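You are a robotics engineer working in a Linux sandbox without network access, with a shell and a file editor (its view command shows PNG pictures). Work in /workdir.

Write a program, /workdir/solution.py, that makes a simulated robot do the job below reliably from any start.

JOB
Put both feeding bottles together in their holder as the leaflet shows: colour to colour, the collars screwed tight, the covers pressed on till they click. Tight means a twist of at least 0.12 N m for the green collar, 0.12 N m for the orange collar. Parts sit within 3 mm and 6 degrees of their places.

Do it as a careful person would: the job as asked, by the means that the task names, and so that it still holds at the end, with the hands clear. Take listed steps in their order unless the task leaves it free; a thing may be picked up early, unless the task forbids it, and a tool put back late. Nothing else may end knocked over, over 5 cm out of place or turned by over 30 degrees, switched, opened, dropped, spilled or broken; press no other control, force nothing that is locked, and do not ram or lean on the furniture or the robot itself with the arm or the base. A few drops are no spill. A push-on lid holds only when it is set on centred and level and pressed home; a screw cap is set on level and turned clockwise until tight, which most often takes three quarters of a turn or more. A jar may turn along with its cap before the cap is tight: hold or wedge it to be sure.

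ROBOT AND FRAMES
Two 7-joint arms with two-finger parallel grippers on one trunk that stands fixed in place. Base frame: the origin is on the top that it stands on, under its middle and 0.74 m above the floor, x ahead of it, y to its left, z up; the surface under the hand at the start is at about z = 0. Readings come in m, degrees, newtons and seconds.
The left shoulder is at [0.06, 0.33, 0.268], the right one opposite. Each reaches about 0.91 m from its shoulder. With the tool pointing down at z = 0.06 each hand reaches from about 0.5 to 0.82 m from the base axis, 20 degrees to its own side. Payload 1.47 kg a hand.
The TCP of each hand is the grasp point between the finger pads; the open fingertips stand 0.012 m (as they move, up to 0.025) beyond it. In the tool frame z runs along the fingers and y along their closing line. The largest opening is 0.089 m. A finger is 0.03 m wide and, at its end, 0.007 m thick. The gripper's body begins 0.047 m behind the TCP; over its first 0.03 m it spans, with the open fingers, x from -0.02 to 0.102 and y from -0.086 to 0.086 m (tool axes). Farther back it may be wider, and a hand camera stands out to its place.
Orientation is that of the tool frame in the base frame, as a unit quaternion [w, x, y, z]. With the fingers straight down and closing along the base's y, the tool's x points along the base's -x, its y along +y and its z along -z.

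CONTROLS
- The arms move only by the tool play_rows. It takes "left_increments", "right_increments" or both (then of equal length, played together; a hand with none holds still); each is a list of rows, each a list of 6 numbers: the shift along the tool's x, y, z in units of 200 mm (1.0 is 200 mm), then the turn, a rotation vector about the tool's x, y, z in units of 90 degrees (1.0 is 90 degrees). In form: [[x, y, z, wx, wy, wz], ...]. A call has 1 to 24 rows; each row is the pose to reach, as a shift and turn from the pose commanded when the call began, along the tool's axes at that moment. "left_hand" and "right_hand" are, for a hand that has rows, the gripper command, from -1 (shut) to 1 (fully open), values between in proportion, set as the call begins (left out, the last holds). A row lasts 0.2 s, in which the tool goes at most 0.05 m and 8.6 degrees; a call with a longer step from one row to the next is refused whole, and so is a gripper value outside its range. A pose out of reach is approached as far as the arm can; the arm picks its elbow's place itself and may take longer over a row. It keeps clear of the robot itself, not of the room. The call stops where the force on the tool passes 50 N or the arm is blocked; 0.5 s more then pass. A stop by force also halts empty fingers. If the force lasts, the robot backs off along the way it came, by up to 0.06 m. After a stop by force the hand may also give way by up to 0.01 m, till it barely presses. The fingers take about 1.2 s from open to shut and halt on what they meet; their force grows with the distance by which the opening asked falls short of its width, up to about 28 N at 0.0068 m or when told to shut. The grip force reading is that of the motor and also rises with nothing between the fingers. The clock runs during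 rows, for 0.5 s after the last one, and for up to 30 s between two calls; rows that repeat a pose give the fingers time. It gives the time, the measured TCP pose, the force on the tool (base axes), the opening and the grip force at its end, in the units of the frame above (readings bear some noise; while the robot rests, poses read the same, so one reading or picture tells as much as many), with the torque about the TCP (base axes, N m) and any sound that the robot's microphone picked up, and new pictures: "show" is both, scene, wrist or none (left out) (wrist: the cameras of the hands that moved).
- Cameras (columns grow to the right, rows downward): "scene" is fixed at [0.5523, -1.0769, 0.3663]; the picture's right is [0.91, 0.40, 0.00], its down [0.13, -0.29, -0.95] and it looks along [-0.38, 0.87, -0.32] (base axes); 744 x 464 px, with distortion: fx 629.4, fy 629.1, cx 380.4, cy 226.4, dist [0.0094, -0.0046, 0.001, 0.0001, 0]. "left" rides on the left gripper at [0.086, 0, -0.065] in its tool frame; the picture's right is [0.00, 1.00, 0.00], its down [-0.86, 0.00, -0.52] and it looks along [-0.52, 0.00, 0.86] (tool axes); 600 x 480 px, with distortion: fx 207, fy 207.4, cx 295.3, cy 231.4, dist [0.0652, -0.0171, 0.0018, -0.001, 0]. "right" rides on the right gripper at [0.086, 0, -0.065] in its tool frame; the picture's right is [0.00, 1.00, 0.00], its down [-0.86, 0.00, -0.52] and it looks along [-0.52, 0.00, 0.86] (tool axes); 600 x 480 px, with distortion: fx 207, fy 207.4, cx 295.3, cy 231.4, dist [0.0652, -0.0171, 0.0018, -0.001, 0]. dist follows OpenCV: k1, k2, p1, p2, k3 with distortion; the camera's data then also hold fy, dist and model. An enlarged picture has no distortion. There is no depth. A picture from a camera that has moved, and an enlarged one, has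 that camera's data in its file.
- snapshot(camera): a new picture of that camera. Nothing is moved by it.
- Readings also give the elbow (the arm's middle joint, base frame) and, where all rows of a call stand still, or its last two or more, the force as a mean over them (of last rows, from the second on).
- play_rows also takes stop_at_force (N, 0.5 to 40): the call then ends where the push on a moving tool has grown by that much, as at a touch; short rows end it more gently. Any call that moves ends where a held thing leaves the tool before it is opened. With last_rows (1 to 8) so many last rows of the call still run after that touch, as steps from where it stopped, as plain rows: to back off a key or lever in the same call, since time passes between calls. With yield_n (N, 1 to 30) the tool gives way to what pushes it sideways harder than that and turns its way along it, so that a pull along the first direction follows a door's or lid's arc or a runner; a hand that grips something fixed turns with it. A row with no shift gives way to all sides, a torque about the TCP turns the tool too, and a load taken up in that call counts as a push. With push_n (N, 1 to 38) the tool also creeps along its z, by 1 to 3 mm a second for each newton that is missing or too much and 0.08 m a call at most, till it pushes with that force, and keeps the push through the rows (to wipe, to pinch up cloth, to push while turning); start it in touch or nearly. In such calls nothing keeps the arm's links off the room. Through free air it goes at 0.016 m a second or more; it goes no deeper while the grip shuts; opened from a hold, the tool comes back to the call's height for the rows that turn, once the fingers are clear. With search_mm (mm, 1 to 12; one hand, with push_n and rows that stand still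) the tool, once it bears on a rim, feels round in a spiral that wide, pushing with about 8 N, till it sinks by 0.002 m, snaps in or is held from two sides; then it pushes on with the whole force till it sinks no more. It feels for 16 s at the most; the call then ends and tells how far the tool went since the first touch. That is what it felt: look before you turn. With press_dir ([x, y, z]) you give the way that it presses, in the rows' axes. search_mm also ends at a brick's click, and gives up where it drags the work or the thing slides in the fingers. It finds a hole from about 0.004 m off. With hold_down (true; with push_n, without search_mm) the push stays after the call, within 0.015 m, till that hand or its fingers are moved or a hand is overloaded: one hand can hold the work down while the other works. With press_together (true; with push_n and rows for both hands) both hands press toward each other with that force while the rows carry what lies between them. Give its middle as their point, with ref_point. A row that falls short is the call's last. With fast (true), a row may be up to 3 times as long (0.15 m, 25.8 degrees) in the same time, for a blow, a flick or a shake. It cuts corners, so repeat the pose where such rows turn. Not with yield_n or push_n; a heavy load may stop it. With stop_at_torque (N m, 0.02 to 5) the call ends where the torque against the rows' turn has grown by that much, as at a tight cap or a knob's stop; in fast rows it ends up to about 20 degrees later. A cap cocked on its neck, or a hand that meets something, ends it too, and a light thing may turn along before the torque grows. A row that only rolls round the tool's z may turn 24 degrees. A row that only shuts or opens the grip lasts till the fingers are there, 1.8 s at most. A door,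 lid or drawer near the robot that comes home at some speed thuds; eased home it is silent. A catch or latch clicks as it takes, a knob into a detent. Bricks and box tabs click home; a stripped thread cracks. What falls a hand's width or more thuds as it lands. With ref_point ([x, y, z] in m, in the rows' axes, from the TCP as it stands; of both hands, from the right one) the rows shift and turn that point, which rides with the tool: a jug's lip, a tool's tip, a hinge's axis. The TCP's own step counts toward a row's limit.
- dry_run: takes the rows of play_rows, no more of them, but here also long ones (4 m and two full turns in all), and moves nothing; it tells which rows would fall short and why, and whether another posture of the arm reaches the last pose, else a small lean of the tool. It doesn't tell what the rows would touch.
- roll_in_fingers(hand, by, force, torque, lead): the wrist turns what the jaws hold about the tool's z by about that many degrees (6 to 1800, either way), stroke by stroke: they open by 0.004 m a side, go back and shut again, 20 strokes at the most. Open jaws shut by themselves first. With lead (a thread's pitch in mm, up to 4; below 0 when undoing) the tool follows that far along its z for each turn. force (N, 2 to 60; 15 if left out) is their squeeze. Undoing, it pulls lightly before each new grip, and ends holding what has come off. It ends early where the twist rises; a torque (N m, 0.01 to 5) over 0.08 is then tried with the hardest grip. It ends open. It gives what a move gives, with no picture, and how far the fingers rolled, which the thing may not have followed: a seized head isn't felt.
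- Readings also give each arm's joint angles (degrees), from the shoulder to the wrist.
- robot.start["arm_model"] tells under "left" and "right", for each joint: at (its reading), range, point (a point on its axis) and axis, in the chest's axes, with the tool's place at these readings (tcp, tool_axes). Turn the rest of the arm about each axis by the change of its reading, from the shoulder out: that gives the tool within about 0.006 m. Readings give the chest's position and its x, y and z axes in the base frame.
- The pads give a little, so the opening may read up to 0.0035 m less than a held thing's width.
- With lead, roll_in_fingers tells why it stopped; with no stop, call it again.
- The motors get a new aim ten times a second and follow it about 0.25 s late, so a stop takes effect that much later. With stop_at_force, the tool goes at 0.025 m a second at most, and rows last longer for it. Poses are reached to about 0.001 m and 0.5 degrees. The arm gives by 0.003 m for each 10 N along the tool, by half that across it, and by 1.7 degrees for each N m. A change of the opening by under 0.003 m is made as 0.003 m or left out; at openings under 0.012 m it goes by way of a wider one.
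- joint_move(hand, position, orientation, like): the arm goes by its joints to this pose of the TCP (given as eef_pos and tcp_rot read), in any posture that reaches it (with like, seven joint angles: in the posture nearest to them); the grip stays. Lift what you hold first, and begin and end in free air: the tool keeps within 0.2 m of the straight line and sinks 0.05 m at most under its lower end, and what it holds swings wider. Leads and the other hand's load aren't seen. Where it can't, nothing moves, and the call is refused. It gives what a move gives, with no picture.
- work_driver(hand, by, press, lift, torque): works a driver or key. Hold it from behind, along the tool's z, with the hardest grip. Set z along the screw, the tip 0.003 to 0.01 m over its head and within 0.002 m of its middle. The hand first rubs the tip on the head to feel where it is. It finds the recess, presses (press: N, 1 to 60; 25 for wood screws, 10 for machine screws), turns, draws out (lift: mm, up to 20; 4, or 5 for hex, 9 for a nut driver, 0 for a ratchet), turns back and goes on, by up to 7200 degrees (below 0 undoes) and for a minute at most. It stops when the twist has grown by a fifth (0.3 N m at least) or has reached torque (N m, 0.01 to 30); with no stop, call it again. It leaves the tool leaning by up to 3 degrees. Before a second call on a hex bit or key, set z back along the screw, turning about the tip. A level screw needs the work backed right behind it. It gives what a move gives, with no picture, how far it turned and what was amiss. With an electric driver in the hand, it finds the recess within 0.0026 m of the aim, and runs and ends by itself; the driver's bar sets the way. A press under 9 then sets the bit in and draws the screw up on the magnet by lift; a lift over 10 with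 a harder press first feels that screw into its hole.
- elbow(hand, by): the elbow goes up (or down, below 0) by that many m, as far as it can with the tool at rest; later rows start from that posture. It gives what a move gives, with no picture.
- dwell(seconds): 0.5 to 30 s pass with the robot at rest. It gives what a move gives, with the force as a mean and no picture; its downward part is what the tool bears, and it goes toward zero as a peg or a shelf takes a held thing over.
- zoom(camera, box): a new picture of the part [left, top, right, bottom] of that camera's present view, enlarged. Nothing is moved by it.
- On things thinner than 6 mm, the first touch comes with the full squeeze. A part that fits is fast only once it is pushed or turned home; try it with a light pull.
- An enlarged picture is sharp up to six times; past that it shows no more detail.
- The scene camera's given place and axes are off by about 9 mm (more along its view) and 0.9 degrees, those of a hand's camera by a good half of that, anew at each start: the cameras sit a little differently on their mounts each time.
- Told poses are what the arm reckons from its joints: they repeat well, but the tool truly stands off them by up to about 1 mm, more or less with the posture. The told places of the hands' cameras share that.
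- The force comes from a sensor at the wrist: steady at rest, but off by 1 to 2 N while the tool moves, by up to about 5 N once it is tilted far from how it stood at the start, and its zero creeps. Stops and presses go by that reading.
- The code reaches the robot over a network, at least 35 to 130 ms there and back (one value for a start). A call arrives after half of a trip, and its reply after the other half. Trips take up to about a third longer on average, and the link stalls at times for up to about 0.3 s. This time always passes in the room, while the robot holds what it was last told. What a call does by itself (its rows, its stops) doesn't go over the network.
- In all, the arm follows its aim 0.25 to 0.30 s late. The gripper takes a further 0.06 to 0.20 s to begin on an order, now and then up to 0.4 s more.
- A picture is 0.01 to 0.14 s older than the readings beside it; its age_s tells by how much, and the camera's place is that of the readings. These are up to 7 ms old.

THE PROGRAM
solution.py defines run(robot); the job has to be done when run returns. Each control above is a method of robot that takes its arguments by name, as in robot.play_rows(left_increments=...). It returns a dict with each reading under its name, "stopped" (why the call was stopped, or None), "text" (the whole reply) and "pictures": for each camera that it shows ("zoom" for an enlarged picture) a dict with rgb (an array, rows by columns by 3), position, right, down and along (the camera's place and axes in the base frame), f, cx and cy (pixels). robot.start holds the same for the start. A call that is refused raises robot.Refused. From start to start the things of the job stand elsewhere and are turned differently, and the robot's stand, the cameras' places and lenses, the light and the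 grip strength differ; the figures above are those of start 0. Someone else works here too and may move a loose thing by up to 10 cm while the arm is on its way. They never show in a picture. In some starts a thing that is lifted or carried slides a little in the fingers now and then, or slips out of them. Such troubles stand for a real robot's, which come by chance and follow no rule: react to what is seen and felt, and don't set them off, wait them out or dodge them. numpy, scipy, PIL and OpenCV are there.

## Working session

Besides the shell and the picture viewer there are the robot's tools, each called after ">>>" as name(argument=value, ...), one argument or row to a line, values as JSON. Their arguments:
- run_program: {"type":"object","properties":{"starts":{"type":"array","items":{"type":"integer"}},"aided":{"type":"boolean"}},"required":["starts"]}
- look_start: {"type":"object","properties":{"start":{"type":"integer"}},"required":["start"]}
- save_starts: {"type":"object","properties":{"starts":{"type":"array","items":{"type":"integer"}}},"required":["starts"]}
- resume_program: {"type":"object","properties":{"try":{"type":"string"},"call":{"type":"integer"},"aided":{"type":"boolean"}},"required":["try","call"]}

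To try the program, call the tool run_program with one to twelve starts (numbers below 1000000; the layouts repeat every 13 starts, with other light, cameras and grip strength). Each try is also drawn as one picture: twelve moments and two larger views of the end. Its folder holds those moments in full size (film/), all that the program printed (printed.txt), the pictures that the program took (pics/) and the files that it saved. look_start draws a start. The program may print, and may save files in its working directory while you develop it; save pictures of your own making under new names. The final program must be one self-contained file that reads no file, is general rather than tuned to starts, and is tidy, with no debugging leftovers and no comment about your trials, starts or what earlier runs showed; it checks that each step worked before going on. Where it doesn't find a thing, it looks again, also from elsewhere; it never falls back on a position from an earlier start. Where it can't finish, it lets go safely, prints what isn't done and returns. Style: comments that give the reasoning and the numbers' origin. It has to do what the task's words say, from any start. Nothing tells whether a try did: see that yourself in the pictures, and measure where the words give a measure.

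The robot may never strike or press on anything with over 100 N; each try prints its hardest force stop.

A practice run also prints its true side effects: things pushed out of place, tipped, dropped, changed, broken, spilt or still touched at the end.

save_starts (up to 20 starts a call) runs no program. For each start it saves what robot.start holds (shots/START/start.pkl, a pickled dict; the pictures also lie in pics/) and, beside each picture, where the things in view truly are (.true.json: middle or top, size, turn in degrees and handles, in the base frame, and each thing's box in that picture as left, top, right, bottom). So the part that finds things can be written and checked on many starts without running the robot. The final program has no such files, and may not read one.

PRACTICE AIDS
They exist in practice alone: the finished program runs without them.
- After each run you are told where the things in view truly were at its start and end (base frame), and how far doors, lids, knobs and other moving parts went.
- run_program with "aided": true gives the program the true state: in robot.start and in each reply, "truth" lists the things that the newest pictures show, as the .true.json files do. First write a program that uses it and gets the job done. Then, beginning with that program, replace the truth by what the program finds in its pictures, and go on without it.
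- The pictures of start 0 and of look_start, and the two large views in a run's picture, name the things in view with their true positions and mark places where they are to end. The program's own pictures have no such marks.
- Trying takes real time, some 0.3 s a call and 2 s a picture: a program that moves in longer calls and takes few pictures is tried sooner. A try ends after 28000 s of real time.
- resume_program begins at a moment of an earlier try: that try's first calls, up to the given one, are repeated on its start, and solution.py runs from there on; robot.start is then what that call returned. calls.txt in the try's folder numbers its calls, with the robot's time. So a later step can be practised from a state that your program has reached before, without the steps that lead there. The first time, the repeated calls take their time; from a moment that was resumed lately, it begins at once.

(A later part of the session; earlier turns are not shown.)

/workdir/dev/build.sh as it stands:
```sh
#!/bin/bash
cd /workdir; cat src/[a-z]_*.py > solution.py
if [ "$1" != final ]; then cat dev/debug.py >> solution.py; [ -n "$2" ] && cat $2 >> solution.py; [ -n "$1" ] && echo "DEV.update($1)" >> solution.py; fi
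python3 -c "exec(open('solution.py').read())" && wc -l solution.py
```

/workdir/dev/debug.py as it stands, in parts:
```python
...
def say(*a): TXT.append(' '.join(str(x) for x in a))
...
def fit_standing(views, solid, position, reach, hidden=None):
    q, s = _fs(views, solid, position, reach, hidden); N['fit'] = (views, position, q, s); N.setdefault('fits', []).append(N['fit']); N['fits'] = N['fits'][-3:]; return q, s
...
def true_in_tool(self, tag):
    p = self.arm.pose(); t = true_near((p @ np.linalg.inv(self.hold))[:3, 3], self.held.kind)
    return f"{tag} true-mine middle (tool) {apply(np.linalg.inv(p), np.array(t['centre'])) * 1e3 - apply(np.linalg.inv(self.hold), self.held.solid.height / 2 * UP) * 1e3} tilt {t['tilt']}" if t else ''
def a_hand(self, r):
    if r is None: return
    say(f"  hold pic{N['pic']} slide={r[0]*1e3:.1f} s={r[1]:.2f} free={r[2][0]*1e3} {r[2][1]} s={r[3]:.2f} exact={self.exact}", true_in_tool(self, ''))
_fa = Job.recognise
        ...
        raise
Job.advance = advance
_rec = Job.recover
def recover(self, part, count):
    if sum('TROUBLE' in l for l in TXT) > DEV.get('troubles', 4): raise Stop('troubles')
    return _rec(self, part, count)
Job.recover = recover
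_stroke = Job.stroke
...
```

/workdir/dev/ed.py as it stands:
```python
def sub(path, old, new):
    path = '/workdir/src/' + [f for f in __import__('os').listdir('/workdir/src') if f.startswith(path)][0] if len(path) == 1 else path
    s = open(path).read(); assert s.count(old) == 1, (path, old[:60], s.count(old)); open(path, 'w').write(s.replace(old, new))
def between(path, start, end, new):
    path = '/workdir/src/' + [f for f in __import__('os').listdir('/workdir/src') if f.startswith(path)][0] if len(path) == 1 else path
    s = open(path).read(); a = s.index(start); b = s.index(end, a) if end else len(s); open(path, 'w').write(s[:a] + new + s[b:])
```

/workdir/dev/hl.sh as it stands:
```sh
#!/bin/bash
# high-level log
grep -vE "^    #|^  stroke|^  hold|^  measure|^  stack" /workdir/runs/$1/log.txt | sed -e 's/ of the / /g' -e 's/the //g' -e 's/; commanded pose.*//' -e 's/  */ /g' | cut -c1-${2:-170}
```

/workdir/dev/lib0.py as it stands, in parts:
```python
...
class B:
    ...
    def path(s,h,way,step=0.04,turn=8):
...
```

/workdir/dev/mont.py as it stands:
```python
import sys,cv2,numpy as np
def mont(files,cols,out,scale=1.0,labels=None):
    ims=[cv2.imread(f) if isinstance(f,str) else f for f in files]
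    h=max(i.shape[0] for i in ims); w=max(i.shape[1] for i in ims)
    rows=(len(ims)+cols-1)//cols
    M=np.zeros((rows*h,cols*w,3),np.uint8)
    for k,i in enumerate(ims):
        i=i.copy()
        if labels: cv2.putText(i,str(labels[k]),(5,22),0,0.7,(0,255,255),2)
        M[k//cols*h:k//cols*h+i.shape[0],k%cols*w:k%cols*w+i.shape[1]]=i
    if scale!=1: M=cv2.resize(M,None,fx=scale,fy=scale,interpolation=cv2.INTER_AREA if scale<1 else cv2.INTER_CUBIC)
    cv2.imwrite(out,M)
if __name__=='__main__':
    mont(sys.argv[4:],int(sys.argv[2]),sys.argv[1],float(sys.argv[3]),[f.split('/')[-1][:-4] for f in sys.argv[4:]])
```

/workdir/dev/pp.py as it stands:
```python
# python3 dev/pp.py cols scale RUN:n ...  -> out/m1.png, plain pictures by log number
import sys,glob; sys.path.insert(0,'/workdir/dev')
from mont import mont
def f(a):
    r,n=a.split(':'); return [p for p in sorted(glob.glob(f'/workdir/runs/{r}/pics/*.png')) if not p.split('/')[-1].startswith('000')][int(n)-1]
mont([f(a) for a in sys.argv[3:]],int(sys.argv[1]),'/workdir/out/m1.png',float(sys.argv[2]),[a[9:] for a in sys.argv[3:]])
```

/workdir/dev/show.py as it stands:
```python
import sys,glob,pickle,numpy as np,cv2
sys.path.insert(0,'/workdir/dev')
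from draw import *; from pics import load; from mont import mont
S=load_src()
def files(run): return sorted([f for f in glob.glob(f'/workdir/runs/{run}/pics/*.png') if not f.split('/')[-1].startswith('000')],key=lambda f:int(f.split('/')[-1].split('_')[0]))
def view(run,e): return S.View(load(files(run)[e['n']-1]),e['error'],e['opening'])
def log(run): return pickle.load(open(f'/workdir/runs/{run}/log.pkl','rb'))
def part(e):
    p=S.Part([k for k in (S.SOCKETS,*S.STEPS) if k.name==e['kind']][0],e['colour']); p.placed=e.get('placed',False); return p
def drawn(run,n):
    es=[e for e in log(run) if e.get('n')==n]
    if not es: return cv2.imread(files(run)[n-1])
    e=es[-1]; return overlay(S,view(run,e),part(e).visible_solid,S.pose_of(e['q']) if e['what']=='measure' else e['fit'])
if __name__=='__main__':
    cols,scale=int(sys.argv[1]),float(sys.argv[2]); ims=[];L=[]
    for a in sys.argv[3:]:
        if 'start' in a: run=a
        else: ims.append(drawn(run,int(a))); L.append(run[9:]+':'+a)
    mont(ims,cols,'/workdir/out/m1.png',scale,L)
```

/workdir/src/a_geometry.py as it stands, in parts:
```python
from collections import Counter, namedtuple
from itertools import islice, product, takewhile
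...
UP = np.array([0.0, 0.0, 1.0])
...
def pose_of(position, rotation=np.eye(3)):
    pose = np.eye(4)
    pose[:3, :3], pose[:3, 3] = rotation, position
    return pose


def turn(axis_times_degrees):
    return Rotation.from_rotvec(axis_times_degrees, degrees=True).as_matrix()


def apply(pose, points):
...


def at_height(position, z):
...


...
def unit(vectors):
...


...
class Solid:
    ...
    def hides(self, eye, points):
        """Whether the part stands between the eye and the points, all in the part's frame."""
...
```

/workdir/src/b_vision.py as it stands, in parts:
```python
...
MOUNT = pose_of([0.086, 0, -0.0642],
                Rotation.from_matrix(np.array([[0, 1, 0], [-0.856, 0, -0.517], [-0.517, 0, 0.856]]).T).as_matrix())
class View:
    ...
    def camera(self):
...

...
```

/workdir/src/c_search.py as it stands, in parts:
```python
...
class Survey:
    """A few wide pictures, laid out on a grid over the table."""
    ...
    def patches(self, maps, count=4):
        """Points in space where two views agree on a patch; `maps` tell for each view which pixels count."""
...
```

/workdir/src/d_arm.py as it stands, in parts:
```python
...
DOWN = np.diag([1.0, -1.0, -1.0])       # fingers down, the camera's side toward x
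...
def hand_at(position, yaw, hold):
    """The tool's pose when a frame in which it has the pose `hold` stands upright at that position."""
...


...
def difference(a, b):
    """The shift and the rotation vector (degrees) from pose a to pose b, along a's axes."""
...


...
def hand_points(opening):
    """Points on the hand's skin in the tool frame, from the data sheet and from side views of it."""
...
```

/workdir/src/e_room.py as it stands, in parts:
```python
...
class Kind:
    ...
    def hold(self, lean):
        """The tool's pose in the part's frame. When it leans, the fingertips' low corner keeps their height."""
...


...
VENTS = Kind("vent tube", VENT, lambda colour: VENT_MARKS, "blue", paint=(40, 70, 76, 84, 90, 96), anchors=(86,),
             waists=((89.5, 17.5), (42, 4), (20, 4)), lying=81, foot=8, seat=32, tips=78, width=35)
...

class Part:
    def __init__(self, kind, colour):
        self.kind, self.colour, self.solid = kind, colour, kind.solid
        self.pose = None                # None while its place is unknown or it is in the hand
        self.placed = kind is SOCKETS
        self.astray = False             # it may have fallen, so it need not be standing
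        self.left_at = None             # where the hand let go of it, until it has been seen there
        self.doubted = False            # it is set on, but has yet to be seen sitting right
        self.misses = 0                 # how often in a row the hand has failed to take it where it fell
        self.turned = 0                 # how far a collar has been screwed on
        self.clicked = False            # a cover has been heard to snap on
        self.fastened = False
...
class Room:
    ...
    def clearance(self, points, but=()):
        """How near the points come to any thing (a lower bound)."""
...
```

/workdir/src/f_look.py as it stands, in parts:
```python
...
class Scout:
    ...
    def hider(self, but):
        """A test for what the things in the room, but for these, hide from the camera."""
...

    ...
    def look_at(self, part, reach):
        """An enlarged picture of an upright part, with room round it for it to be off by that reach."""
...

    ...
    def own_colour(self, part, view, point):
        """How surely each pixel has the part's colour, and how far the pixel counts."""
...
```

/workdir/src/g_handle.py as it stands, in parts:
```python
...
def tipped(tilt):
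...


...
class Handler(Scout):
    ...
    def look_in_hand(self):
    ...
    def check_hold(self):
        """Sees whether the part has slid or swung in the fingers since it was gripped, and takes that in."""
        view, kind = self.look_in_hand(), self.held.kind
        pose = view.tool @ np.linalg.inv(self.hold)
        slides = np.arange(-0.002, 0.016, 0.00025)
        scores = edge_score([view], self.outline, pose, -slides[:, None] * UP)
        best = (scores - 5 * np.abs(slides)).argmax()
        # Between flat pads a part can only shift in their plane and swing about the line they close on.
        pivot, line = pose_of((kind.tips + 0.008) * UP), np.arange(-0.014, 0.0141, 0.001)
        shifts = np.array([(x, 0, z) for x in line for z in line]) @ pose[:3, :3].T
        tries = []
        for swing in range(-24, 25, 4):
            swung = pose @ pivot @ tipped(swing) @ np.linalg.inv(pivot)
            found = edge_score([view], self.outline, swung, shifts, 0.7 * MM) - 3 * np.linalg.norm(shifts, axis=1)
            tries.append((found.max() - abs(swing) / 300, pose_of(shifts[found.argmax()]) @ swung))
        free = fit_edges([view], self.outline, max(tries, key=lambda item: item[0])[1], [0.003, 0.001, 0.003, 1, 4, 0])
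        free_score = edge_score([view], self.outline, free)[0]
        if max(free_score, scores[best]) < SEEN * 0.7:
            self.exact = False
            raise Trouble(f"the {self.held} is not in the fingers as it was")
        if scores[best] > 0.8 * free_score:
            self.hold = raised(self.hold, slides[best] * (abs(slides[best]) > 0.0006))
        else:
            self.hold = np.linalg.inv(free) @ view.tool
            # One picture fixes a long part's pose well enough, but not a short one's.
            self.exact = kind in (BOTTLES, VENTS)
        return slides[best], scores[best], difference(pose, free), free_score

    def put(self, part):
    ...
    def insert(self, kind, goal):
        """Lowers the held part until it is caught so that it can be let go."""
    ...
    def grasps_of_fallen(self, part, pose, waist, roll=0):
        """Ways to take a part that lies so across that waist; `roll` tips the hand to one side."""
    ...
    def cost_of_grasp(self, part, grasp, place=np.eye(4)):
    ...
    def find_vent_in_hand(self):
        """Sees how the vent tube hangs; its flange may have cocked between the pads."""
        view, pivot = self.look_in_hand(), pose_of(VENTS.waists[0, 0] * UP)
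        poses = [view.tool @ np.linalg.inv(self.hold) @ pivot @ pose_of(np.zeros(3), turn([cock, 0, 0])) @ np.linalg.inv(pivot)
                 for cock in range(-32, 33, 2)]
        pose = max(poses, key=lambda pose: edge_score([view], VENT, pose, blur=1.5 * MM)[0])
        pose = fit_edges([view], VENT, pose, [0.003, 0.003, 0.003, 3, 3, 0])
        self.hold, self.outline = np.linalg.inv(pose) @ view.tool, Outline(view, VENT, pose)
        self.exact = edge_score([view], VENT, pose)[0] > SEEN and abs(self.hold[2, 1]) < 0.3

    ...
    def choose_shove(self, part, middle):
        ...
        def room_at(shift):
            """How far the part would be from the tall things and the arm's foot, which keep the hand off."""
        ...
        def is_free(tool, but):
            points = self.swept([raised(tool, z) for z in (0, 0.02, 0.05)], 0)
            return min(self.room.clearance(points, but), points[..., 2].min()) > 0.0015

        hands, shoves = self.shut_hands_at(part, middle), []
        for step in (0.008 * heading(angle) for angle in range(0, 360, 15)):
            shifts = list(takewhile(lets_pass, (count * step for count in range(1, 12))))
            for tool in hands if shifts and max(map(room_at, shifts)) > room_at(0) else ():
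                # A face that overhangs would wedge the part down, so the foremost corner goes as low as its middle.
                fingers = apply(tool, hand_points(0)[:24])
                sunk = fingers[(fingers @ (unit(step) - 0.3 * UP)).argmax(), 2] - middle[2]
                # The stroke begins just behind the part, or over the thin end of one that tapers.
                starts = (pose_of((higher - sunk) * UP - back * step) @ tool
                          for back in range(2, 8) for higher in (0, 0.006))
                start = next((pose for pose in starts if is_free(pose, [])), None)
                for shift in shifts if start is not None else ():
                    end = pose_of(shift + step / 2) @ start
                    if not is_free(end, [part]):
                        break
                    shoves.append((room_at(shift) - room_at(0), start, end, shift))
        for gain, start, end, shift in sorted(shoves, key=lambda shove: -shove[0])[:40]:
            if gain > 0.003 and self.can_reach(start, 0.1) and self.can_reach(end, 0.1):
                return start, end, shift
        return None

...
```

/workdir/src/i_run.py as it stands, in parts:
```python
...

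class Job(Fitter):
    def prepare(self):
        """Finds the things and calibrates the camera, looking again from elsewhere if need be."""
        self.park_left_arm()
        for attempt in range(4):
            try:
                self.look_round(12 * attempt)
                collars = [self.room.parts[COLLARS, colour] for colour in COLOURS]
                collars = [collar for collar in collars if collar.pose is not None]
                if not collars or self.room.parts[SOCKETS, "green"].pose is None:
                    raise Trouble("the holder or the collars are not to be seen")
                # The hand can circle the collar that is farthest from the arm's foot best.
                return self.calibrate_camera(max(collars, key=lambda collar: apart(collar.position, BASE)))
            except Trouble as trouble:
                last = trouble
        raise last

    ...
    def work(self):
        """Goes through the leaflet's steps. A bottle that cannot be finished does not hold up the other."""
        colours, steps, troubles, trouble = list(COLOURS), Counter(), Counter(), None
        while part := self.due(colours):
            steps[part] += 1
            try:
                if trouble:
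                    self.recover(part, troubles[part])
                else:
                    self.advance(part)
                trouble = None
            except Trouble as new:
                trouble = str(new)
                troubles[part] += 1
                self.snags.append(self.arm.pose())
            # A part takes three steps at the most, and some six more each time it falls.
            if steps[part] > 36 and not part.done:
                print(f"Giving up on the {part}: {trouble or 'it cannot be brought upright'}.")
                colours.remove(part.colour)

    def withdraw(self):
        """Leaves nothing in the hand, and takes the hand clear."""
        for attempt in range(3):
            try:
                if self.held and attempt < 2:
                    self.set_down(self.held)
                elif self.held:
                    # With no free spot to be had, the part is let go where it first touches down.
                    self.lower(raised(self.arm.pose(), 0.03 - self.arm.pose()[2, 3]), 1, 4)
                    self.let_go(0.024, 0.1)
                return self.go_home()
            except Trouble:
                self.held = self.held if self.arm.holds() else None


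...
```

```bash
cd /workdir; cat > /tmp/e1.py <<'E'
import sys; sys.path.insert(0,'dev')
from ed import *
between('g', '''                # A face that overhangs would wedge''', '''        for gain, start, end, shift in sorted(shoves''', '''                # A face that overhangs wedges the part down, so the foremost corner should be as low as its middle.
                fingers = apply(tool, hand_points(0)[:24])
                overhang = fingers[(fingers @ (unit(step) - 0.3 * UP)).argmax(), 2] - middle[2]
                # The stroke begins just behind the part, or over the thin end of one that tapers.
                starts = ((above, pose_of((above - overhang) * UP - back * step) @ tool)
                          for above in np.arange(0, overhang + 0.007, 0.006) for back in range(2, 7))
                above, start = next((item for item in starts if is_free(item[1], [])), (0, None))
                for shift in shifts if start is not None else ():
                    end = pose_of(shift + step / 2) @ start
                    if not is_free(end, [part]):
                        break
                    shoves.append(((room_at(shift) - room_at(0)) * (1 if above < 0.007 else 0.3), start, end, shift))
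''')
sub('g','gain > 0.003 and','gain > 0.001 and')
E
python3 /tmp/e1.py; dev/build.sh; python3 dev/t13.py 0 | head -4
dev/build.sh "troubles=4, clock=420, resume=('030_start69',172), survey=1, until=lambda j,p: j.held"
```

```text
2058 solution.py
(array([ 258., -283.,   25.]), array([-35., -20.,   0.]), 32, 107, 5.7) False
   none 3s
None None
   none 1s
2059 solution.py
```

>>> resume_program(
  try="030_start69",
  call=172,
  aided=true,
)

```text
start 69: the program ran to its end; ended at 287 s after 51 calls; force stops 0; side effects: wj vent orange is still touched; picture: runs/034_start69/film.png
truly, at the start (base frame, m): bottle holder middle [0.251, -0.285, 0.017], turned -53.0 degrees; green feeding bottle middle [0.192, -0.081, 0.056], turned -45.0 degrees; vent tube middle [0.322, -0.195, 0.059], turned -45.0 degrees; teat middle [0.159, -0.15, 0.021], turned -18.0 degrees; orange feeding bottle middle [0.404, -0.364, 0.056], turned -47.0 degrees; vent tube middle [0.371, -0.244, 0.059], turned -45.0 degrees; teat middle [0.26, -0.461, 0.021], turned -79.0 degrees; green collar middle [0.012, -0.091, 0.011], turned 44.0 degrees; green teat cover middle [0.113, -0.015, 0.023], turned 34.0 degrees; orange collar middle [0.4, -0.517, 0.011], turned 15.0 degrees; orange teat cover middle [0.445, -0.428, 0.023], turned 61.0 degrees; feeding bottle leaflet middle [0.444, -0.08, 0.133], turned -50.0 degrees; drying stand middle [0.346, -0.219, 0.022], turned -45.0 degrees
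truly, at the end (base frame, m): bottle holder middle [0.25, -0.284, 0.017], turned -53.0 degrees; green feeding bottle middle [0.216, -0.24, 0.064], turned -47.0 degrees; vent tube middle [0.216, -0.24, 0.083], turned -11.0 degrees; teat middle [0.159, -0.15, 0.021], turned -18.0 degrees; orange feeding bottle middle [0.282, -0.328, 0.064], turned -136.0 degrees; vent tube middle [0.199, -0.312, 0.016], turned -42.0 degrees; teat middle [0.26, -0.461, 0.021], turned -79.0 degrees; green collar middle [0.012, -0.091, 0.011], turned 44.0 degrees; green teat cover middle [0.113, -0.015, 0.023], turned 34.0 degrees; orange collar middle [0.4, -0.517, 0.011], turned 15.0 degrees; orange teat cover middle [0.445, -0.428, 0.023], turned 61.0 degrees; drying stand middle [0.346, -0.219, 0.022], turned -45.0 degrees; feeding bottle leaflet middle [0.444, -0.08, 0.133], turned -50.0 degrees; tea set leaflet middle [0.257, 0.54, 0.133], turned 135.0 degrees
EXC Stop('until')
calls 223 pics 9 cpu 16s 281MB twists [] troubles: []
```

```bash
cd /workdir; dev/hl.sh 034_start69 200 | grep -v "^ found" | head -20; grep -A8 "^shove_out" runs/034_start69/log.txt | grep -v dry | grep ", 5\]\|, 4\]" | cut -c1-170 | head -30
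```

```text
look_round #172
search_for vent tube orange bottle #184
 inspect vent tube orange bottle pics[6, 7] at [ 256. -284. 20.] -> mid [ 226. -295.7 17.8] tilt 78 to 22 s=0.60 3s true [ 227. -296. 17.] tilt 78
shove_out vent tube orange bottle #193
 inspect vent tube orange bottle pics[8, 9] at [ 223.4 -302.6 25.5] -> mid [ 199.7 -315.8 17.5] tilt 77 to 30 s=0.48 3s true [ 201. -316. 16.] tilt 76
pick_fallen vent tube orange bottle #219
Traceback (most recent call last):
 File "solution.py", line 2051, in run
 job.work()
 ~~~~~~~~^^
 File "solution.py", line 1875, in work
 self.advance(part)
 ~~~~~~~~~~~~^^^^^^
 File "solution.py", line 2020, in advance
 if DEV.get('until') and DEV['until'](self, part): raise Stop('until')
 ^^^^^^^^^^^^^^^^^^^
<run_path>.Stop: until

    #198 t=264.0 [8, 4] p=[ 299.  -259.3   41.9] tw=104 ln=31.6 F=[-0.5, -0.8, 0.1] T=-0.05 w=0.0 g=22.7 e=555  
    #199 t=266.4 [9, 5] p=[ 260.6 -280.6   42.9] tw=106 ln=32.0 F=[-0.4, -0.5, 0.1] T=-0.03 w=0.0 g=22.7 e=562  
```

```bash
cd /workdir; awk 'length>120 {print FILENAME":"FNR": "length": "$0}' src/*.py; python3 -m pyflakes --version 2>/dev/null; python3 -m pycodestyle --version 2>/dev/null; cat dev/ed.py
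```

```text
src/d_arm.py:187: 123:         points += [(x, y, z) for x in np.linspace(back, front, 4) for y in np.linspace(-half, half, int(half / 0.008) + 1)]
src/f_look.py:200: 122:             if self.room.clearance(column, but) > 0.02 and self.room.hides((pose @ MOUNT)[:3, 3], ring, but).mean() < 0.3:
src/f_look.py:246: 121:         position, score = fit_standing([self.look_at(part, reach)], part.solid, part.position, reach, self.hider([part]))
src/f_look.py:320: 121:             poses = [hand_at(over, side + twist, pose_of(higher * UP, DOWN)) for higher in (0, 0.08) for twist in twists]
src/f_look.py:342: 122:         maps = [np.multiply(*self.own_colour(part, view, at_height(view.camera[:3, 3], 0))) for view in self.survey.views]
src/g_handle.py:78: 121:         """How to take a standing part, as (hold, rise, yaw, opening, whether that hold also suits its seat), or None."""
src/g_handle.py:219: 127:             frame = pose_of(apply(pose, height * UP), turn(yaw * UP)) @ tipped(signed) @ pose_of(-height * UP, turn(roll * UP))
src/g_handle.py:250: 129:             options = [(self.cost_of_grasp(part, grasp), grasp) for grasp in self.grasps_of_fallen(part, part.pose, waist, roll)]
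src/g_handle.py:276: 127:         poses = [view.tool @ np.linalg.inv(self.hold) @ pivot @ pose_of(np.zeros(3), turn([cock, 0, 0])) @ np.linalg.inv(pivot)
src/g_handle.py:378: 126:                     options.append((cost + rank / 10 + sum(self.cost_of_grasp(part, grasp, place) for grasp in again), place))
def sub(path, old, new):
    path = '/workdir/src/' + [f for f in __import__('os').listdir('/workdir/src') if f.startswith(path)][0] if len(path) == 1 else path
    s = open(path).read(); assert s.count(old) == 1, (path, old[:60], s.count(old)); open(path, 'w').write(s.replace(old, new))
def between(path, start, end, new):
    path = '/workdir/src/' + [f for f in __import__('os').listdir('/workdir/src') if f.startswith(path)][0] if len(path) == 1 else path
    s = open(path).read(); a = s.index(start); b = s.index(end, a) if end else len(s); open(path, 'w').write(s[:a] + new + s[b:])
```

```bash
cd /workdir; cat > /tmp/e1.py <<'E'
import sys; sys.path.insert(0,'dev')
from ed import *
sub('a','from collections import Counter, namedtuple','''"""Puts two feeding bottles together in their holder, in the leaflet's order.

The right arm does the work and the left one keeps out of its way. Wide pictures from the hand camera
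show where things stand. All parts are round, so each is then measured by fitting its outline to an
enlarged picture; the same fit calibrates the camera, tells whether a part has slid in the fingers and
checks that it sits right once it is let go. Bottles, vent tubes, teats, collars and covers are set on
in turn. A collar is screwed down until the wrist feels the twist, a cover is pressed until it clicks.
When a step fails, the table is looked over again; a part that has fallen is found and righted.
"""

from collections import Counter, namedtuple''')
sub('d','''        points += [(x, y, z) for x in np.linspace(back, front, 4) for y in np.linspace(-half, half, int(half / 0.008) + 1)]
''','''        points += product(np.linspace(back, front, 4), np.linspace(-half, half, int(half / 0.008) + 1), [z])
''')
sub('f','''            if self.room.clearance(column, but) > 0.02 and self.room.hides((pose @ MOUNT)[:3, 3], ring, but).mean() < 0.3:
''','''            in_sight = self.room.hides((pose @ MOUNT)[:3, 3], ring, but).mean() < 0.3
            if in_sight and self.room.clearance(column, but) > 0.02:
''')
sub('f','''        position, score = fit_standing([self.look_at(part, reach)], part.solid, part.position, reach, self.hider([part]))
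''','''        views = [self.look_at(part, reach)]
        position, score = fit_standing(views, part.solid, part.position, reach, self.hider([part]))
''')
sub('f','''            poses = [hand_at(over, side + twist, pose_of(higher * UP, DOWN)) for higher in (0, 0.08) for twist in twists]
''','''            poses = [hand_at(over, side + twist, pose_of(up * UP, DOWN)) for up in (0, 0.08) for twist in twists]
''')
sub('f','''        maps = [np.multiply(*self.own_colour(part, view, at_height(view.camera[:3, 3], 0))) for view in self.survey.views]
        return Survey(self.survey.views, self.survey.table, hidden).patches(maps)
''','''        views = self.survey.views
        maps = [np.multiply(*self.own_colour(part, view, at_height(view.camera[:3, 3], 0))) for view in views]
        return Survey(views, self.survey.table, hidden).patches(maps)
''')
sub('g','''        """How to take a standing part, as (hold, rise, yaw, opening, whether that hold also suits its seat), or None."""
''','''        """How to take a standing part: (hold, rise, yaw, opening, whether that hold suits its seat too), or None."""
''')
sub('g','''            frame = pose_of(apply(pose, height * UP), turn(yaw * UP)) @ tipped(signed) @ pose_of(-height * UP, turn(roll * UP))
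''','''            frame = pose_of(apply(pose, height * UP), turn(yaw * UP)) @ tipped(signed)
            frame = frame @ pose_of(-height * UP, turn(roll * UP))
''')
sub('g','''            options = [(self.cost_of_grasp(part, grasp), grasp) for grasp in self.grasps_of_fallen(part, part.pose, waist, roll)]
''','''            grasps = self.grasps_of_fallen(part, part.pose, waist, roll)
            options = [(self.cost_of_grasp(part, grasp), grasp) for grasp in grasps]
''')
sub('g','''        view, pivot = self.look_in_hand(), pose_of(VENTS.waists[0, 0] * UP)
        poses = [view.tool @ np.linalg.inv(self.hold) @ pivot @ pose_of(np.zeros(3), turn([cock, 0, 0])) @ np.linalg.inv(pivot)
                 for cock in range(-32, 33, 2)]
''','''        view, flange = self.look_in_hand(), VENTS.waists[0, 0] * UP
        poses = [view.tool @ np.linalg.inv(self.hold) @ pose_of(flange, turn([cock, 0, 0])) @ pose_of(-flange)
                 for cock in range(-32, 33, 2)]
''')
sub('g','''                    options.append((cost + rank / 10 + sum(self.cost_of_grasp(part, grasp, place) for grasp in again), place))
''','''                    cost += sum(self.cost_of_grasp(part, grasp, place) for grasp in again)
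                    options.append((cost + rank / 10, place))
''')
sub('g','''        return slides[best], scores[best], difference(pose, free), free_score
''','')
sub('dev/debug.py','''    if r is None: return
    say(f"  hold pic{N['pic']} slide={r[0]*1e3:.1f} s={r[1]:.2f} free={r[2][0]*1e3} {r[2][1]} s={r[3]:.2f} exact={self.exact}", true_in_tool(self, ''))''','''    if self.held: say(f"  hold pic{N['pic']} hold={self.hold[:3,3]*1e3} exact={self.exact}", true_in_tool(self, ''))''')
sub('i','''            except Trouble as new:
                trouble = str(new)''','''            except FAILURES as new:
                trouble = str(new)''')
sub('i','''            except Trouble as trouble:
                last = trouble''','''            except FAILURES as trouble:
                last = trouble''')
sub('i','''            except Trouble:
                self.held = self.held if''','''            except FAILURES:
                self.held = self.held if''')
sub('i','''    except Trouble as trouble:
        print(f"Cannot begin''','''    except FAILURES as trouble:
        print(f"Cannot begin''')
sub('i','''class Job(Fitter):
''','''# A picture with nothing usable in it can make a fit break down; that counts as a step gone wrong too.
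FAILURES = (Trouble, ValueError, cv2.error)


class Job(Fitter):
    """Decides what to do next, and what to do when that fails."""

''')
sub('e','''class Part:
    def __init__''','''class Part:
    """What is known of one part, and how far the work on it has got."""

    def __init__''')
E
python3 /tmp/e1.py; dev/build.sh "troubles=12, clock=1000"; awk 'length>120 {print FILENAME":"FNR": "length}' src/*.py; grep -n "say(" dev/debug.py | grep -c TROUBLE
```

```text
2081 solution.py
2
```

```bash
cd /workdir; python3 - <<'E'
import sys; sys.path.insert(0,'dev')
from ed import *
sub('dev/debug.py','''        raise
Job.advance = advance''','''        raise
    except Exception:
        say('  TROUBLE EXC', traceback.format_exc()[-900:]); raise
Job.advance = advance''')
sub('dev/debug.py','''    return _rec(self, part, count)
''','''    try: return _rec(self, part, count)
    except Trouble: raise
    except Exception:
        say('  TROUBLE EXC', traceback.format_exc()[-900:]); raise
''')
E
dev/build.sh "troubles=12, clock=1000"
```

```text
2086 solution.py
```

>>> run_program(
  starts=[78,79,80,81,82,83,84,85,86],
  aided=false,
)

```text
start 78: the program ran to its end; ended at 394 s after 309 calls; force stops 0; side effects: none; picture: runs/035_start78/film.png
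truly, at the start (base frame, m): bottle holder middle [0.266, -0.317, 0.017], turned -27.0 degrees; green feeding bottle middle [0.233, -0.082, 0.056], turned -72.0 degrees; vent tube middle [0.302, -0.166, 0.059], turned -39.0 degrees; teat middle [0.156, -0.161, 0.021], turned -49.0 degrees; orange feeding bottle middle [0.495, -0.337, 0.056], turned -49.0 degrees; vent tube middle [0.356, -0.21, 0.059], turned -39.0 degrees; teat middle [0.44, -0.376, 0.021], turned -68.0 degrees; green teat cover middle [0.087, -0.198, 0.023], turned 70.0 degrees; orange collar middle [0.32, -0.584, 0.011], turned 56.0 degrees; orange teat cover middle [0.473, -0.543, 0.023], turned 48.0 degrees; feeding bottle leaflet middle [0.416, -0.012, 0.133], turned -38.0 degrees; drying stand middle [0.329, -0.188, 0.022], turned -39.0 degrees
truly, at the end (base frame, m): bottle holder middle [0.267, -0.32, 0.017], turned -26.0 degrees; green feeding bottle middle [0.219, -0.295, 0.064], turned -143.0 degrees; vent tube middle [0.219, -0.295, 0.083], turned -83.0 degrees; orange feeding bottle middle [0.317, -0.344, 0.064], turned -65.0 degrees; vent tube middle [0.316, -0.344, 0.083], turned -73.0 degrees; teat middle [0.316, -0.344, 0.144], turned -81.0 degrees; green collar middle [0.219, -0.295, 0.121], turned 32.0 degrees; green teat cover middle [0.219, -0.295, 0.149], turned 1.0 degrees; orange collar middle [0.317, -0.344, 0.121], turned -103.0 degrees; orange teat cover middle [0.317, -0.344, 0.149], turned 72.0 degrees; tea set leaflet middle [0.257, 0.54, 0.133], turned 135.0 degrees
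Both bottles are put together.
calls 309 pics 79 cpu 24s 364MB twists [0.3, 0.15, 0.3] troubles: []

start 79: the program ran to its end; ended at 1022 s after 693 calls; force stops 0; side effects: none; picture: runs/035_start79/film.png
truly, at the start (base frame, m): bottle holder middle [0.248, -0.311, 0.017], turned -31.0 degrees; green feeding bottle middle [0.279, -0.12, 0.056], turned -61.0 degrees; vent tube middle [0.372, -0.203, 0.059], turned -57.0 degrees; teat middle [0.111, -0.173, 0.021], turned -55.0 degrees; orange feeding bottle middle [0.437, -0.434, 0.056], turned -44.0 degrees; vent tube middle [0.411, -0.261, 0.059], turned -57.0 degrees; teat middle [0.247, -0.487, 0.021], turned -78.0 degrees; green collar middle [0.017, -0.119, 0.011], turned 68.0 degrees; green teat cover middle [0.173, -0.112, 0.023], turned 51.0 degrees; orange collar middle [0.355, -0.527, 0.011], turned 43.0 degrees; orange teat cover middle [0.533, -0.492, 0.023], turned 82.0 degrees; feeding bottle leaflet middle [0.458, -0.049, 0.133], turned -47.0 degrees; drying stand middle [0.391, -0.232, 0.022], turned -57.0 degrees
truly, at the end (base frame, m): bottle holder middle [0.248, -0.32, 0.017], turned -35.0 degrees; green feeding bottle middle [0.203, -0.289, 0.064], turned -90.0 degrees; vent tube middle [0.203, -0.289, 0.083], turned -37.0 degrees; orange feeding bottle middle [0.293, -0.351, 0.064], turned -49.0 degrees; vent tube middle [0.293, -0.351, 0.083], turned -98.0 degrees; teat middle [0.292, -0.351, 0.144], turned -66.0 degrees; green collar middle [0.203, -0.289, 0.121], turned 173.0 degrees; green teat cover middle [0.203, -0.289, 0.149], turned 5.0 degrees; orange collar middle [0.293, -0.351, 0.121], turned -126.0 degrees; orange teat cover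 middle [0.663, -0.519, 0.022], turned 54.0 degrees; drying stand middle [0.391, -0.232, 0.022], turned -57.0 degrees; feeding bottle leaflet middle [0.458, -0.049, 0.133], turned -47.0 degrees; tea set leaflet middle [0.257, 0.54, 0.133], turned 135.0 degrees
EXC Stop('troubles')
calls 693 pics 212 cpu 167s 361MB twists [0.3, 0.13, 0.3] troubles: ['part slipped out fingers', 'orange cover is nowhere to be seen', 'orange cover is nowhere to be seen', 'orange cover is nowhere to be seen', 'orange cover is nowhere to be seen', 'orange cover is nowhere to be seen', 'orange cover is nowhere to be seen', 'orange cover is nowhere to be seen']

start 80: the program ran to its end; ended at 539 s after 412 calls; force stops 0; side effects: none; picture: runs/035_start80/film.png
truly, at the start (base frame, m): bottle holder middle [0.258, -0.348, 0.017], turned -66.0 degrees; green feeding bottle middle [0.164, -0.096, 0.056], turned -63.0 degrees; vent tube middle [0.35, -0.165, 0.059], turned -71.0 degrees; teat middle [0.058, -0.212, 0.021], turned -17.0 degrees; orange feeding bottle middle [0.452, -0.284, 0.056], turned -60.0 degrees; vent tube middle [0.372, -0.231, 0.059], turned -71.0 degrees; teat middle [0.388, -0.451, 0.021], turned -78.0 degrees; green teat cover middle [0.209, 0.01, 0.023], turned 16.0 degrees; orange collar middle [0.4, -0.542, 0.011], turned 17.0 degrees; orange teat cover middle [0.522, -0.476, 0.023], turned 74.0 degrees; feeding bottle leaflet middle [0.461, -0.027, 0.133], turned -46.0 degrees; drying stand middle [0.361, -0.198, 0.022], turned -71.0 degrees
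truly, at the end (base frame, m): bottle holder middle [0.255, -0.351, 0.017], turned -68.0 degrees; green feeding bottle middle [0.235, -0.299, 0.064], turned -90.0 degrees; vent tube middle [0.235, -0.299, 0.083], turned -55.0 degrees; orange feeding bottle middle [0.277, -0.402, 0.064], turned -115.0 degrees; vent tube middle [0.277, -0.402, 0.083], turned -141.0 degrees; teat middle [0.276, -0.402, 0.144], turned -110.0 degrees; green collar middle [0.235, -0.299, 0.121], turned 110.0 degrees; green teat cover middle [0.235, -0.299, 0.149], turned 6.0 degrees; orange collar middle [0.277, -0.402, 0.121], turned 176.0 degrees; orange teat cover middle [0.277, -0.402, 0.149], turned 74.0 degrees; tea set leaflet middle [0.257, 0.54, 0.133], turned 135.0 degrees
Both bottles are put together.
calls 412 pics 110 cpu 42s 464MB twists [0.3, 0.3] troubles: ['camera could not be calibrated', 'green collar does not sit right', 'part slipped out fingers']

start 81: the program ran to its end; ended at 389 s after 337 calls; force stops 0; side effects: none; picture: runs/035_start81/film.png
truly, at the start (base frame, m): bottle holder middle [0.221, -0.289, 0.017], turned -42.0 degrees; green feeding bottle middle [0.283, -0.13, 0.056], turned -53.0 degrees; vent tube middle [0.338, -0.194, 0.059], turned -56.0 degrees; teat middle [0.141, -0.13, 0.021], turned -14.0 degrees; orange feeding bottle middle [0.463, -0.355, 0.056], turned -83.0 degrees; vent tube middle [0.377, -0.252, 0.059], turned -56.0 degrees; teat middle [0.292, -0.52, 0.021], turned -25.0 degrees; green collar middle [0.016, -0.169, 0.011], turned 26.0 degrees; green teat cover middle [0.163, -0.049, 0.023], turned 46.0 degrees; orange collar middle [0.387, -0.59, 0.011], turned 32.0 degrees; orange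 teat cover middle [0.477, -0.511, 0.023], turned 69.0 degrees; feeding bottle leaflet middle [0.54, -0.14, 0.133], turned -51.0 degrees; drying stand middle [0.358, -0.223, 0.022], turned -56.0 degrees
truly, at the end (base frame, m): bottle holder middle [0.222, -0.287, 0.017], turned -42.0 degrees; green feeding bottle middle [0.182, -0.249, 0.064], turned -54.0 degrees; vent tube middle [0.182, -0.249, 0.083], turned -24.0 degrees; orange feeding bottle middle [0.263, -0.323, 0.064], turned -97.0 degrees; vent tube middle [0.264, -0.324, 0.083], turned -88.0 degrees; green collar middle [0.182, -0.249, 0.121], turned 112.0 degrees; green teat cover middle [0.182, -0.249, 0.149], turned 11.0 degrees; orange collar middle [0.263, -0.323, 0.121], turned -126.0 degrees; orange teat cover middle [0.263, -0.323, 0.149], turned 98.0 degrees; tea set leaflet middle [0.257, 0.54, 0.133], turned 135.0 degrees; drying stand middle [0.357, -0.223, 0.022], turned -56.0 degrees
Both bottles are put together.
calls 337 pics 79 cpu 24s 363MB twists [0.12, 0.3, 0.3] troubles: []

start 82: the program ran to its end; ended at 429 s after 340 calls; force stops 0; side effects: none; picture: runs/035_start82/film.png
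truly, at the start (base frame, m): bottle holder middle [0.251, -0.285, 0.017], turned -53.0 degrees; green feeding bottle middle [0.192, -0.081, 0.056], turned -45.0 degrees; vent tube middle [0.322, -0.195, 0.059], turned -45.0 degrees; teat middle [0.159, -0.15, 0.021], turned -18.0 degrees; orange feeding bottle middle [0.404, -0.364, 0.056], turned -47.0 degrees; vent tube middle [0.371, -0.244, 0.059], turned -45.0 degrees; teat middle [0.26, -0.461, 0.021], turned -79.0 degrees; green collar middle [0.012, -0.091, 0.011], turned 44.0 degrees; green teat cover middle [0.113, -0.015, 0.023], turned 34.0 degrees; orange collar middle [0.4, -0.517, 0.011], turned 15.0 degrees; orange teat cover middle [0.445, -0.428, 0.023], turned 61.0 degrees; feeding bottle leaflet middle [0.444, -0.08, 0.133], turned -50.0 degrees; drying stand middle [0.346, -0.219, 0.022], turned -45.0 degrees
truly, at the end (base frame, m): bottle holder middle [0.252, -0.285, 0.017], turned -53.0 degrees; green feeding bottle middle [0.219, -0.24, 0.064], turned -65.0 degrees; vent tube middle [0.219, -0.24, 0.083], turned -28.0 degrees; orange feeding bottle middle [0.286, -0.328, 0.064], turned -59.0 degrees; vent tube middle [0.286, -0.329, 0.083], turned -74.0 degrees; green collar middle [0.219, -0.24, 0.121], turned 178.0 degrees; green teat cover middle [0.219, -0.24, 0.149], turned -18.0 degrees; orange collar middle [0.286, -0.328, 0.121], turned -159.0 degrees; orange teat cover middle [0.286, -0.328, 0.149], turned 76.0 degrees; tea set leaflet middle [0.257, 0.54, 0.133], turned 135.0 degrees; drying stand middle [0.346, -0.219, 0.022], turned -45.0 degrees
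Both bottles are put together.
calls 340 pics 90 cpu 27s 476MB twists [0.13, 0.3, 0.3] troubles: ['camera could not be calibrated']

start 83: the program ran to its end; ended at 448 s after 349 calls; force stops 0; side effects: none; picture: runs/035_start83/film.png
truly, at the start (base frame, m): bottle holder middle [0.248, -0.306, 0.017], turned -65.0 degrees; green feeding bottle middle [0.251, -0.084, 0.056], turned -33.0 degrees; vent tube middle [0.331, -0.141, 0.059], turned -50.0 degrees; teat middle [0.083, -0.212, 0.021], turned -45.0 degrees; orange feeding bottle middle [0.447, -0.278, 0.056], turned -53.0 degrees; vent tube middle [0.375, -0.195, 0.059], turned -50.0 degrees; teat middle [0.341, -0.504, 0.021], turned -45.0 degrees; green teat cover middle [0.141, -0.051, 0.023], turned 19.0 degrees; orange collar middle [0.447, -0.424, 0.011], turned 44.0 degrees; orange teat cover middle [0.519, -0.502, 0.023], turned 57.0 degrees; feeding bottle leaflet middle [0.429, -0.022, 0.133], turned -45.0 degrees; drying stand middle [0.353, -0.168, 0.022], turned -50.0 degrees
truly, at the end (base frame, m): bottle holder middle [0.25, -0.306, 0.017], turned -65.0 degrees; green feeding bottle middle [0.227, -0.256, 0.064], turned -94.0 degrees; vent tube middle [0.227, -0.256, 0.083], turned -77.0 degrees; orange feeding bottle middle [0.273, -0.356, 0.064], turned -71.0 degrees; vent tube middle [0.273, -0.356, 0.083], turned -106.0 degrees; teat middle [0.273, -0.356, 0.144], turned -42.0 degrees; green collar middle [0.227, -0.256, 0.121], turned 7.0 degrees; green teat cover middle [0.227, -0.256, 0.149], turned -31.0 degrees; orange collar middle [0.273, -0.356, 0.121], turned -148.0 degrees; orange teat cover middle [0.273, -0.356, 0.149], turned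 79.0 degrees; tea set leaflet middle [0.257, 0.54, 0.133], turned 135.0 degrees
Both bottles are put together.
calls 349 pics 96 cpu 32s 363MB twists [0.12, 0.3, 0.3] troubles: ['part slipped out fingers', 'orange cover is not where it was']

start 84: the program ran to its end; ended at 407 s after 357 calls; force stops 0; side effects: none; picture: runs/035_start84/film.png
truly, at the start (base frame, m): bottle holder middle [0.15, -0.243, 0.017], turned -52.0 degrees; green feeding bottle middle [0.135, -0.046, 0.056], turned -56.0 degrees; vent tube middle [0.189, -0.123, 0.059], turned -50.0 degrees; teat middle [0.006, -0.138, 0.021], turned -61.0 degrees; orange feeding bottle middle [0.359, -0.226, 0.056], turned -78.0 degrees; vent tube middle [0.234, -0.177, 0.059], turned -50.0 degrees; teat middle [0.184, -0.427, 0.021], turned -70.0 degrees; green teat cover middle [0.109, 0.041, 0.023], turned 21.0 degrees; orange collar middle [0.373, -0.471, 0.011], turned 81.0 degrees; orange teat cover middle [0.413, -0.387, 0.023], turned 41.0 degrees; feeding bottle leaflet middle [0.384, 0.027, 0.133], turned -36.0 degrees; drying stand middle [0.211, -0.15, 0.022], turned -50.0 degrees
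truly, at the end (base frame, m): bottle holder middle [0.152, -0.242, 0.017], turned -52.0 degrees; green feeding bottle middle [0.118, -0.198, 0.064], turned -46.0 degrees; orange feeding bottle middle [0.187, -0.284, 0.064], turned -98.0 degrees; vent tube middle [0.186, -0.284, 0.083], turned -95.0 degrees; green collar middle [0.118, -0.198, 0.121], turned 119.0 degrees; green teat cover middle [0.118, -0.198, 0.149], turned 4.0 degrees; orange collar middle [0.187, -0.284, 0.121], turned -60.0 degrees; orange teat cover middle [0.187, -0.284, 0.149], turned 69.0 degrees
Both bottles are put together.
calls 357 pics 79 cpu 23s 365MB twists [0.3, 0.3] troubles: []

start 85: the program ran to its end; ended at 417 s after 342 calls; force stops 0; side effects: none; picture: runs/035_start85/film.png
truly, at the start (base frame, m): bottle holder middle [0.217, -0.294, 0.017], turned -34.0 degrees; green feeding bottle middle [0.19, -0.08, 0.056], turned -60.0 degrees; vent tube middle [0.324, -0.225, 0.059], turned -32.0 degrees; teat middle [0.111, -0.152, 0.021], turned -20.0 degrees; orange feeding bottle middle [0.399, -0.371, 0.056], turned -65.0 degrees; vent tube middle [0.384, -0.262, 0.059], turned -32.0 degrees; teat middle [0.37, -0.442, 0.021], turned -56.0 degrees; green collar middle [0.034, -0.118, 0.011], turned 45.0 degrees; green teat cover middle [0.127, -0.009, 0.023], turned 21.0 degrees; orange collar middle [0.337, -0.563, 0.011], turned 63.0 degrees; orange teat cover middle [0.489, -0.555, 0.023], turned 18.0 degrees; feeding bottle leaflet middle [0.537, -0.149, 0.133], turned -56.0 degrees; drying stand middle [0.354, -0.243, 0.022], turned -32.0 degrees
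truly, at the end (base frame, m): bottle holder middle [0.219, -0.293, 0.017], turned -34.0 degrees; green feeding bottle middle [0.173, -0.261, 0.064], turned -65.0 degrees; vent tube middle [0.173, -0.261, 0.083], turned -22.0 degrees; orange feeding bottle middle [0.265, -0.323, 0.064], turned -90.0 degrees; vent tube middle [0.266, -0.323, 0.083], turned -71.0 degrees; teat middle [0.265, -0.323, 0.144], turned -65.0 degrees; green collar middle [0.173, -0.261, 0.121], turned 157.0 degrees; green teat cover middle [0.173, -0.261, 0.149], turned -23.0 degrees; orange collar middle [0.265, -0.323, 0.121], turned -107.0 degrees; orange teat cover middle [0.265, -0.323, 0.149], turned 49.0 degrees; tea set leaflet middle [0.257, 0.54, 0.133], turned 135.0 degrees; drying stand middle [0.353, -0.243, 0.022], turned -32.0 degrees
Both bottles are put together.
calls 342 pics 79 cpu 23s 363MB twists [0.3, 0.3] troubles: []

start 86: the program ran to its end; ended at 452 s after 348 calls; force stops 0; side effects: none; picture: runs/035_start86/film.png
truly, at the start (base frame, m): bottle holder middle [0.271, -0.319, 0.017], turned -42.0 degrees; green feeding bottle middle [0.24, -0.064, 0.056], turned -25.0 degrees; vent tube middle [0.285, -0.153, 0.059], turned -47.0 degrees; teat middle [0.138, -0.167, 0.021], turned -81.0 degrees; orange feeding bottle middle [0.461, -0.387, 0.056], turned -60.0 degrees; vent tube middle [0.332, -0.204, 0.059], turned -47.0 degrees; teat middle [0.216, -0.473, 0.021], turned -28.0 degrees; green collar middle [0.028, -0.152, 0.011], turned 60.0 degrees; green teat cover middle [0.191, 0.021, 0.023], turned 72.0 degrees; orange collar middle [0.258, -0.534, 0.011], turned 50.0 degrees; orange teat cover middle [0.42,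 -0.555, 0.023], turned 38.0 degrees; feeding bottle leaflet middle [0.555, -0.156, 0.133], turned -39.0 degrees; drying stand middle [0.309, -0.178, 0.022], turned -47.0 degrees
truly, at the end (base frame, m): bottle holder middle [0.27, -0.315, 0.017], turned -46.0 degrees; green feeding bottle middle [0.233, -0.275, 0.064], turned -45.0 degrees; vent tube middle [0.233, -0.275, 0.083], turned -43.0 degrees; orange feeding bottle middle [0.308, -0.355, 0.064], turned -87.0 degrees; vent tube middle [0.308, -0.355, 0.083], turned -107.0 degrees; green collar middle [0.233, -0.275, 0.121], turned 137.0 degrees; green teat cover middle [0.233, -0.275, 0.149], turned 24.0 degrees; orange collar middle [0.308, -0.355, 0.121], turned -122.0 degrees; orange teat cover middle [0.308, -0.355, 0.149], turned 97.0 degrees; tea set leaflet middle [0.257, 0.54, 0.133], turned 135.0 degrees
Both bottles are put together.
calls 348 pics 89 cpu 29s 362MB twists [0.3, 0.3] troubles: ['part slipped out fingers']
```

```bash
cd /workdir; dev/hl.sh 035_start79 170 | grep -v "^ found" | tail -n +22 | head -32; python3 - <<'E'
import sys; sys.path.insert(0,'/workdir/dev')
from t4 import *
L=[e for e in log('035_start79') if e['what']=='survey']; print([[v['n'] for v in e['views']] for e in L])
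E
```

```text
put green cover #267
press green cover #277
pick_standing orange cover #288
put orange cover #295
 TROUBLE part slipped out fingers
look_round #298
search_for orange cover #311
 inspect: nothing at [ 288. -352. 60.] [80, 81] []
 inspect: nothing at [ 294.2 -351.2 149. ] [82, 83] []
 inspect: nothing at [ 304. -320. 90.] [84, 85] []
 inspect: no views [ 320. -368. 60.]
 inspect: no views [ 284. -388. 20.]
 TROUBLE orange cover is nowhere to be seen
look_round #330
search_for orange cover #342
 inspect orange cover pics[91, 92] at [ 288. -348. 60.] -> mid [ 293.6 -350.8 77.4] tilt 31 to 99 s=0.19 5s 
 inspect: nothing at [ 294.2 -351.2 149. ] [93, 94] []
 inspect: nothing at [ 304. -316. 90.] [95, 96] []
 inspect: no views [ 312. -376. 50.]
 inspect: no views [ 268. -380. 20.]
 TROUBLE orange cover is nowhere to be seen
look_round #361
search_for orange cover #373
 inspect: nothing at [ 300. -352. 60.] [102, 103] []
 inspect: nothing at [ 294.2 -351.2 149. ] [104, 105] []
 inspect: no views [ 264. -344. 20.]
 inspect: nothing at [ 304. -316. 90.] [106, 107] []
 inspect: no views [ 300. -388. 30.]
 TROUBLE orange cover is nowhere to be seen
look_round #392
search_for orange cover #404
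 inspect: nothing at [ 284. -356. 60.] [113, 114] []
[[1, 2, 3, 4, 5], [1, 2, 3, 4, 5], [75, 76, 77, 78, 79], [86, 87, 88, 89, 90], [97, 98, 99, 100, 101], [108, 109, 110, 111, 112], [123, 124, 125, 126, 127], [136, 137, 138, 139, 140], [147, 148, 149, 150, 151], [158, 159, 160, 161, 162], [169, 170, 171, 172, 173], [180, 181, 182, 183, 184], [191, 192, 193, 194, 195], [202, 203, 204, 205, 206]]
```

```bash
cd /workdir; python3 dev/pp.py 3 0.7 035_start79:75 035_start79:76 035_start79:79 035_start79:86 035_start79:97 035_start79:101; grep -B6 -A3 "DROP" runs/035_start79/log.txt | cut -c1-200 | head -14
```

```text
  measure orange cover pic72 moved=[-1.1 -0.9] score=0.71 
    #291 t=434.8 [4] p=[ 533.8 -492.1   79.3] tw=0 ln=0.2 F=[-0.2, -0.4, -0.5] T=0.0 w=69.1 g=0.0 e=531  
    #292 t=437.6 [11, 6] p=[ 534.8 -492.6   26.3] tw=0 ln=0.2 F=[-0.1, -0.7, -0.9] T=0.01 w=69.1 g=0.0 e=512  
  measure orange cover pic73 moved=[-0.4 -0.1] score=0.73 
    #294 t=439.2 [1, 0.02] p=[ 534.7 -492.6   26.8] tw=-0 ln=0.3 F=[0.0, -0.8, -0.2] T=0.02 w=46.3 g=3.6 e=513  
put orange cover #295
    #297 t=442.0 DROP at p=[ 440.7 -437.   177.2] w=45.1 heard=None
  TROUBLE the part slipped out of the fingers
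    #298 t=444.1 [] p=[ 440.9 -437.   177.3] tw=2 ln=0.2 F=[-0.1, -0.7, -0.8] T=0.0 w=45.1 g=0.0 e=566  
look_round  #298
```

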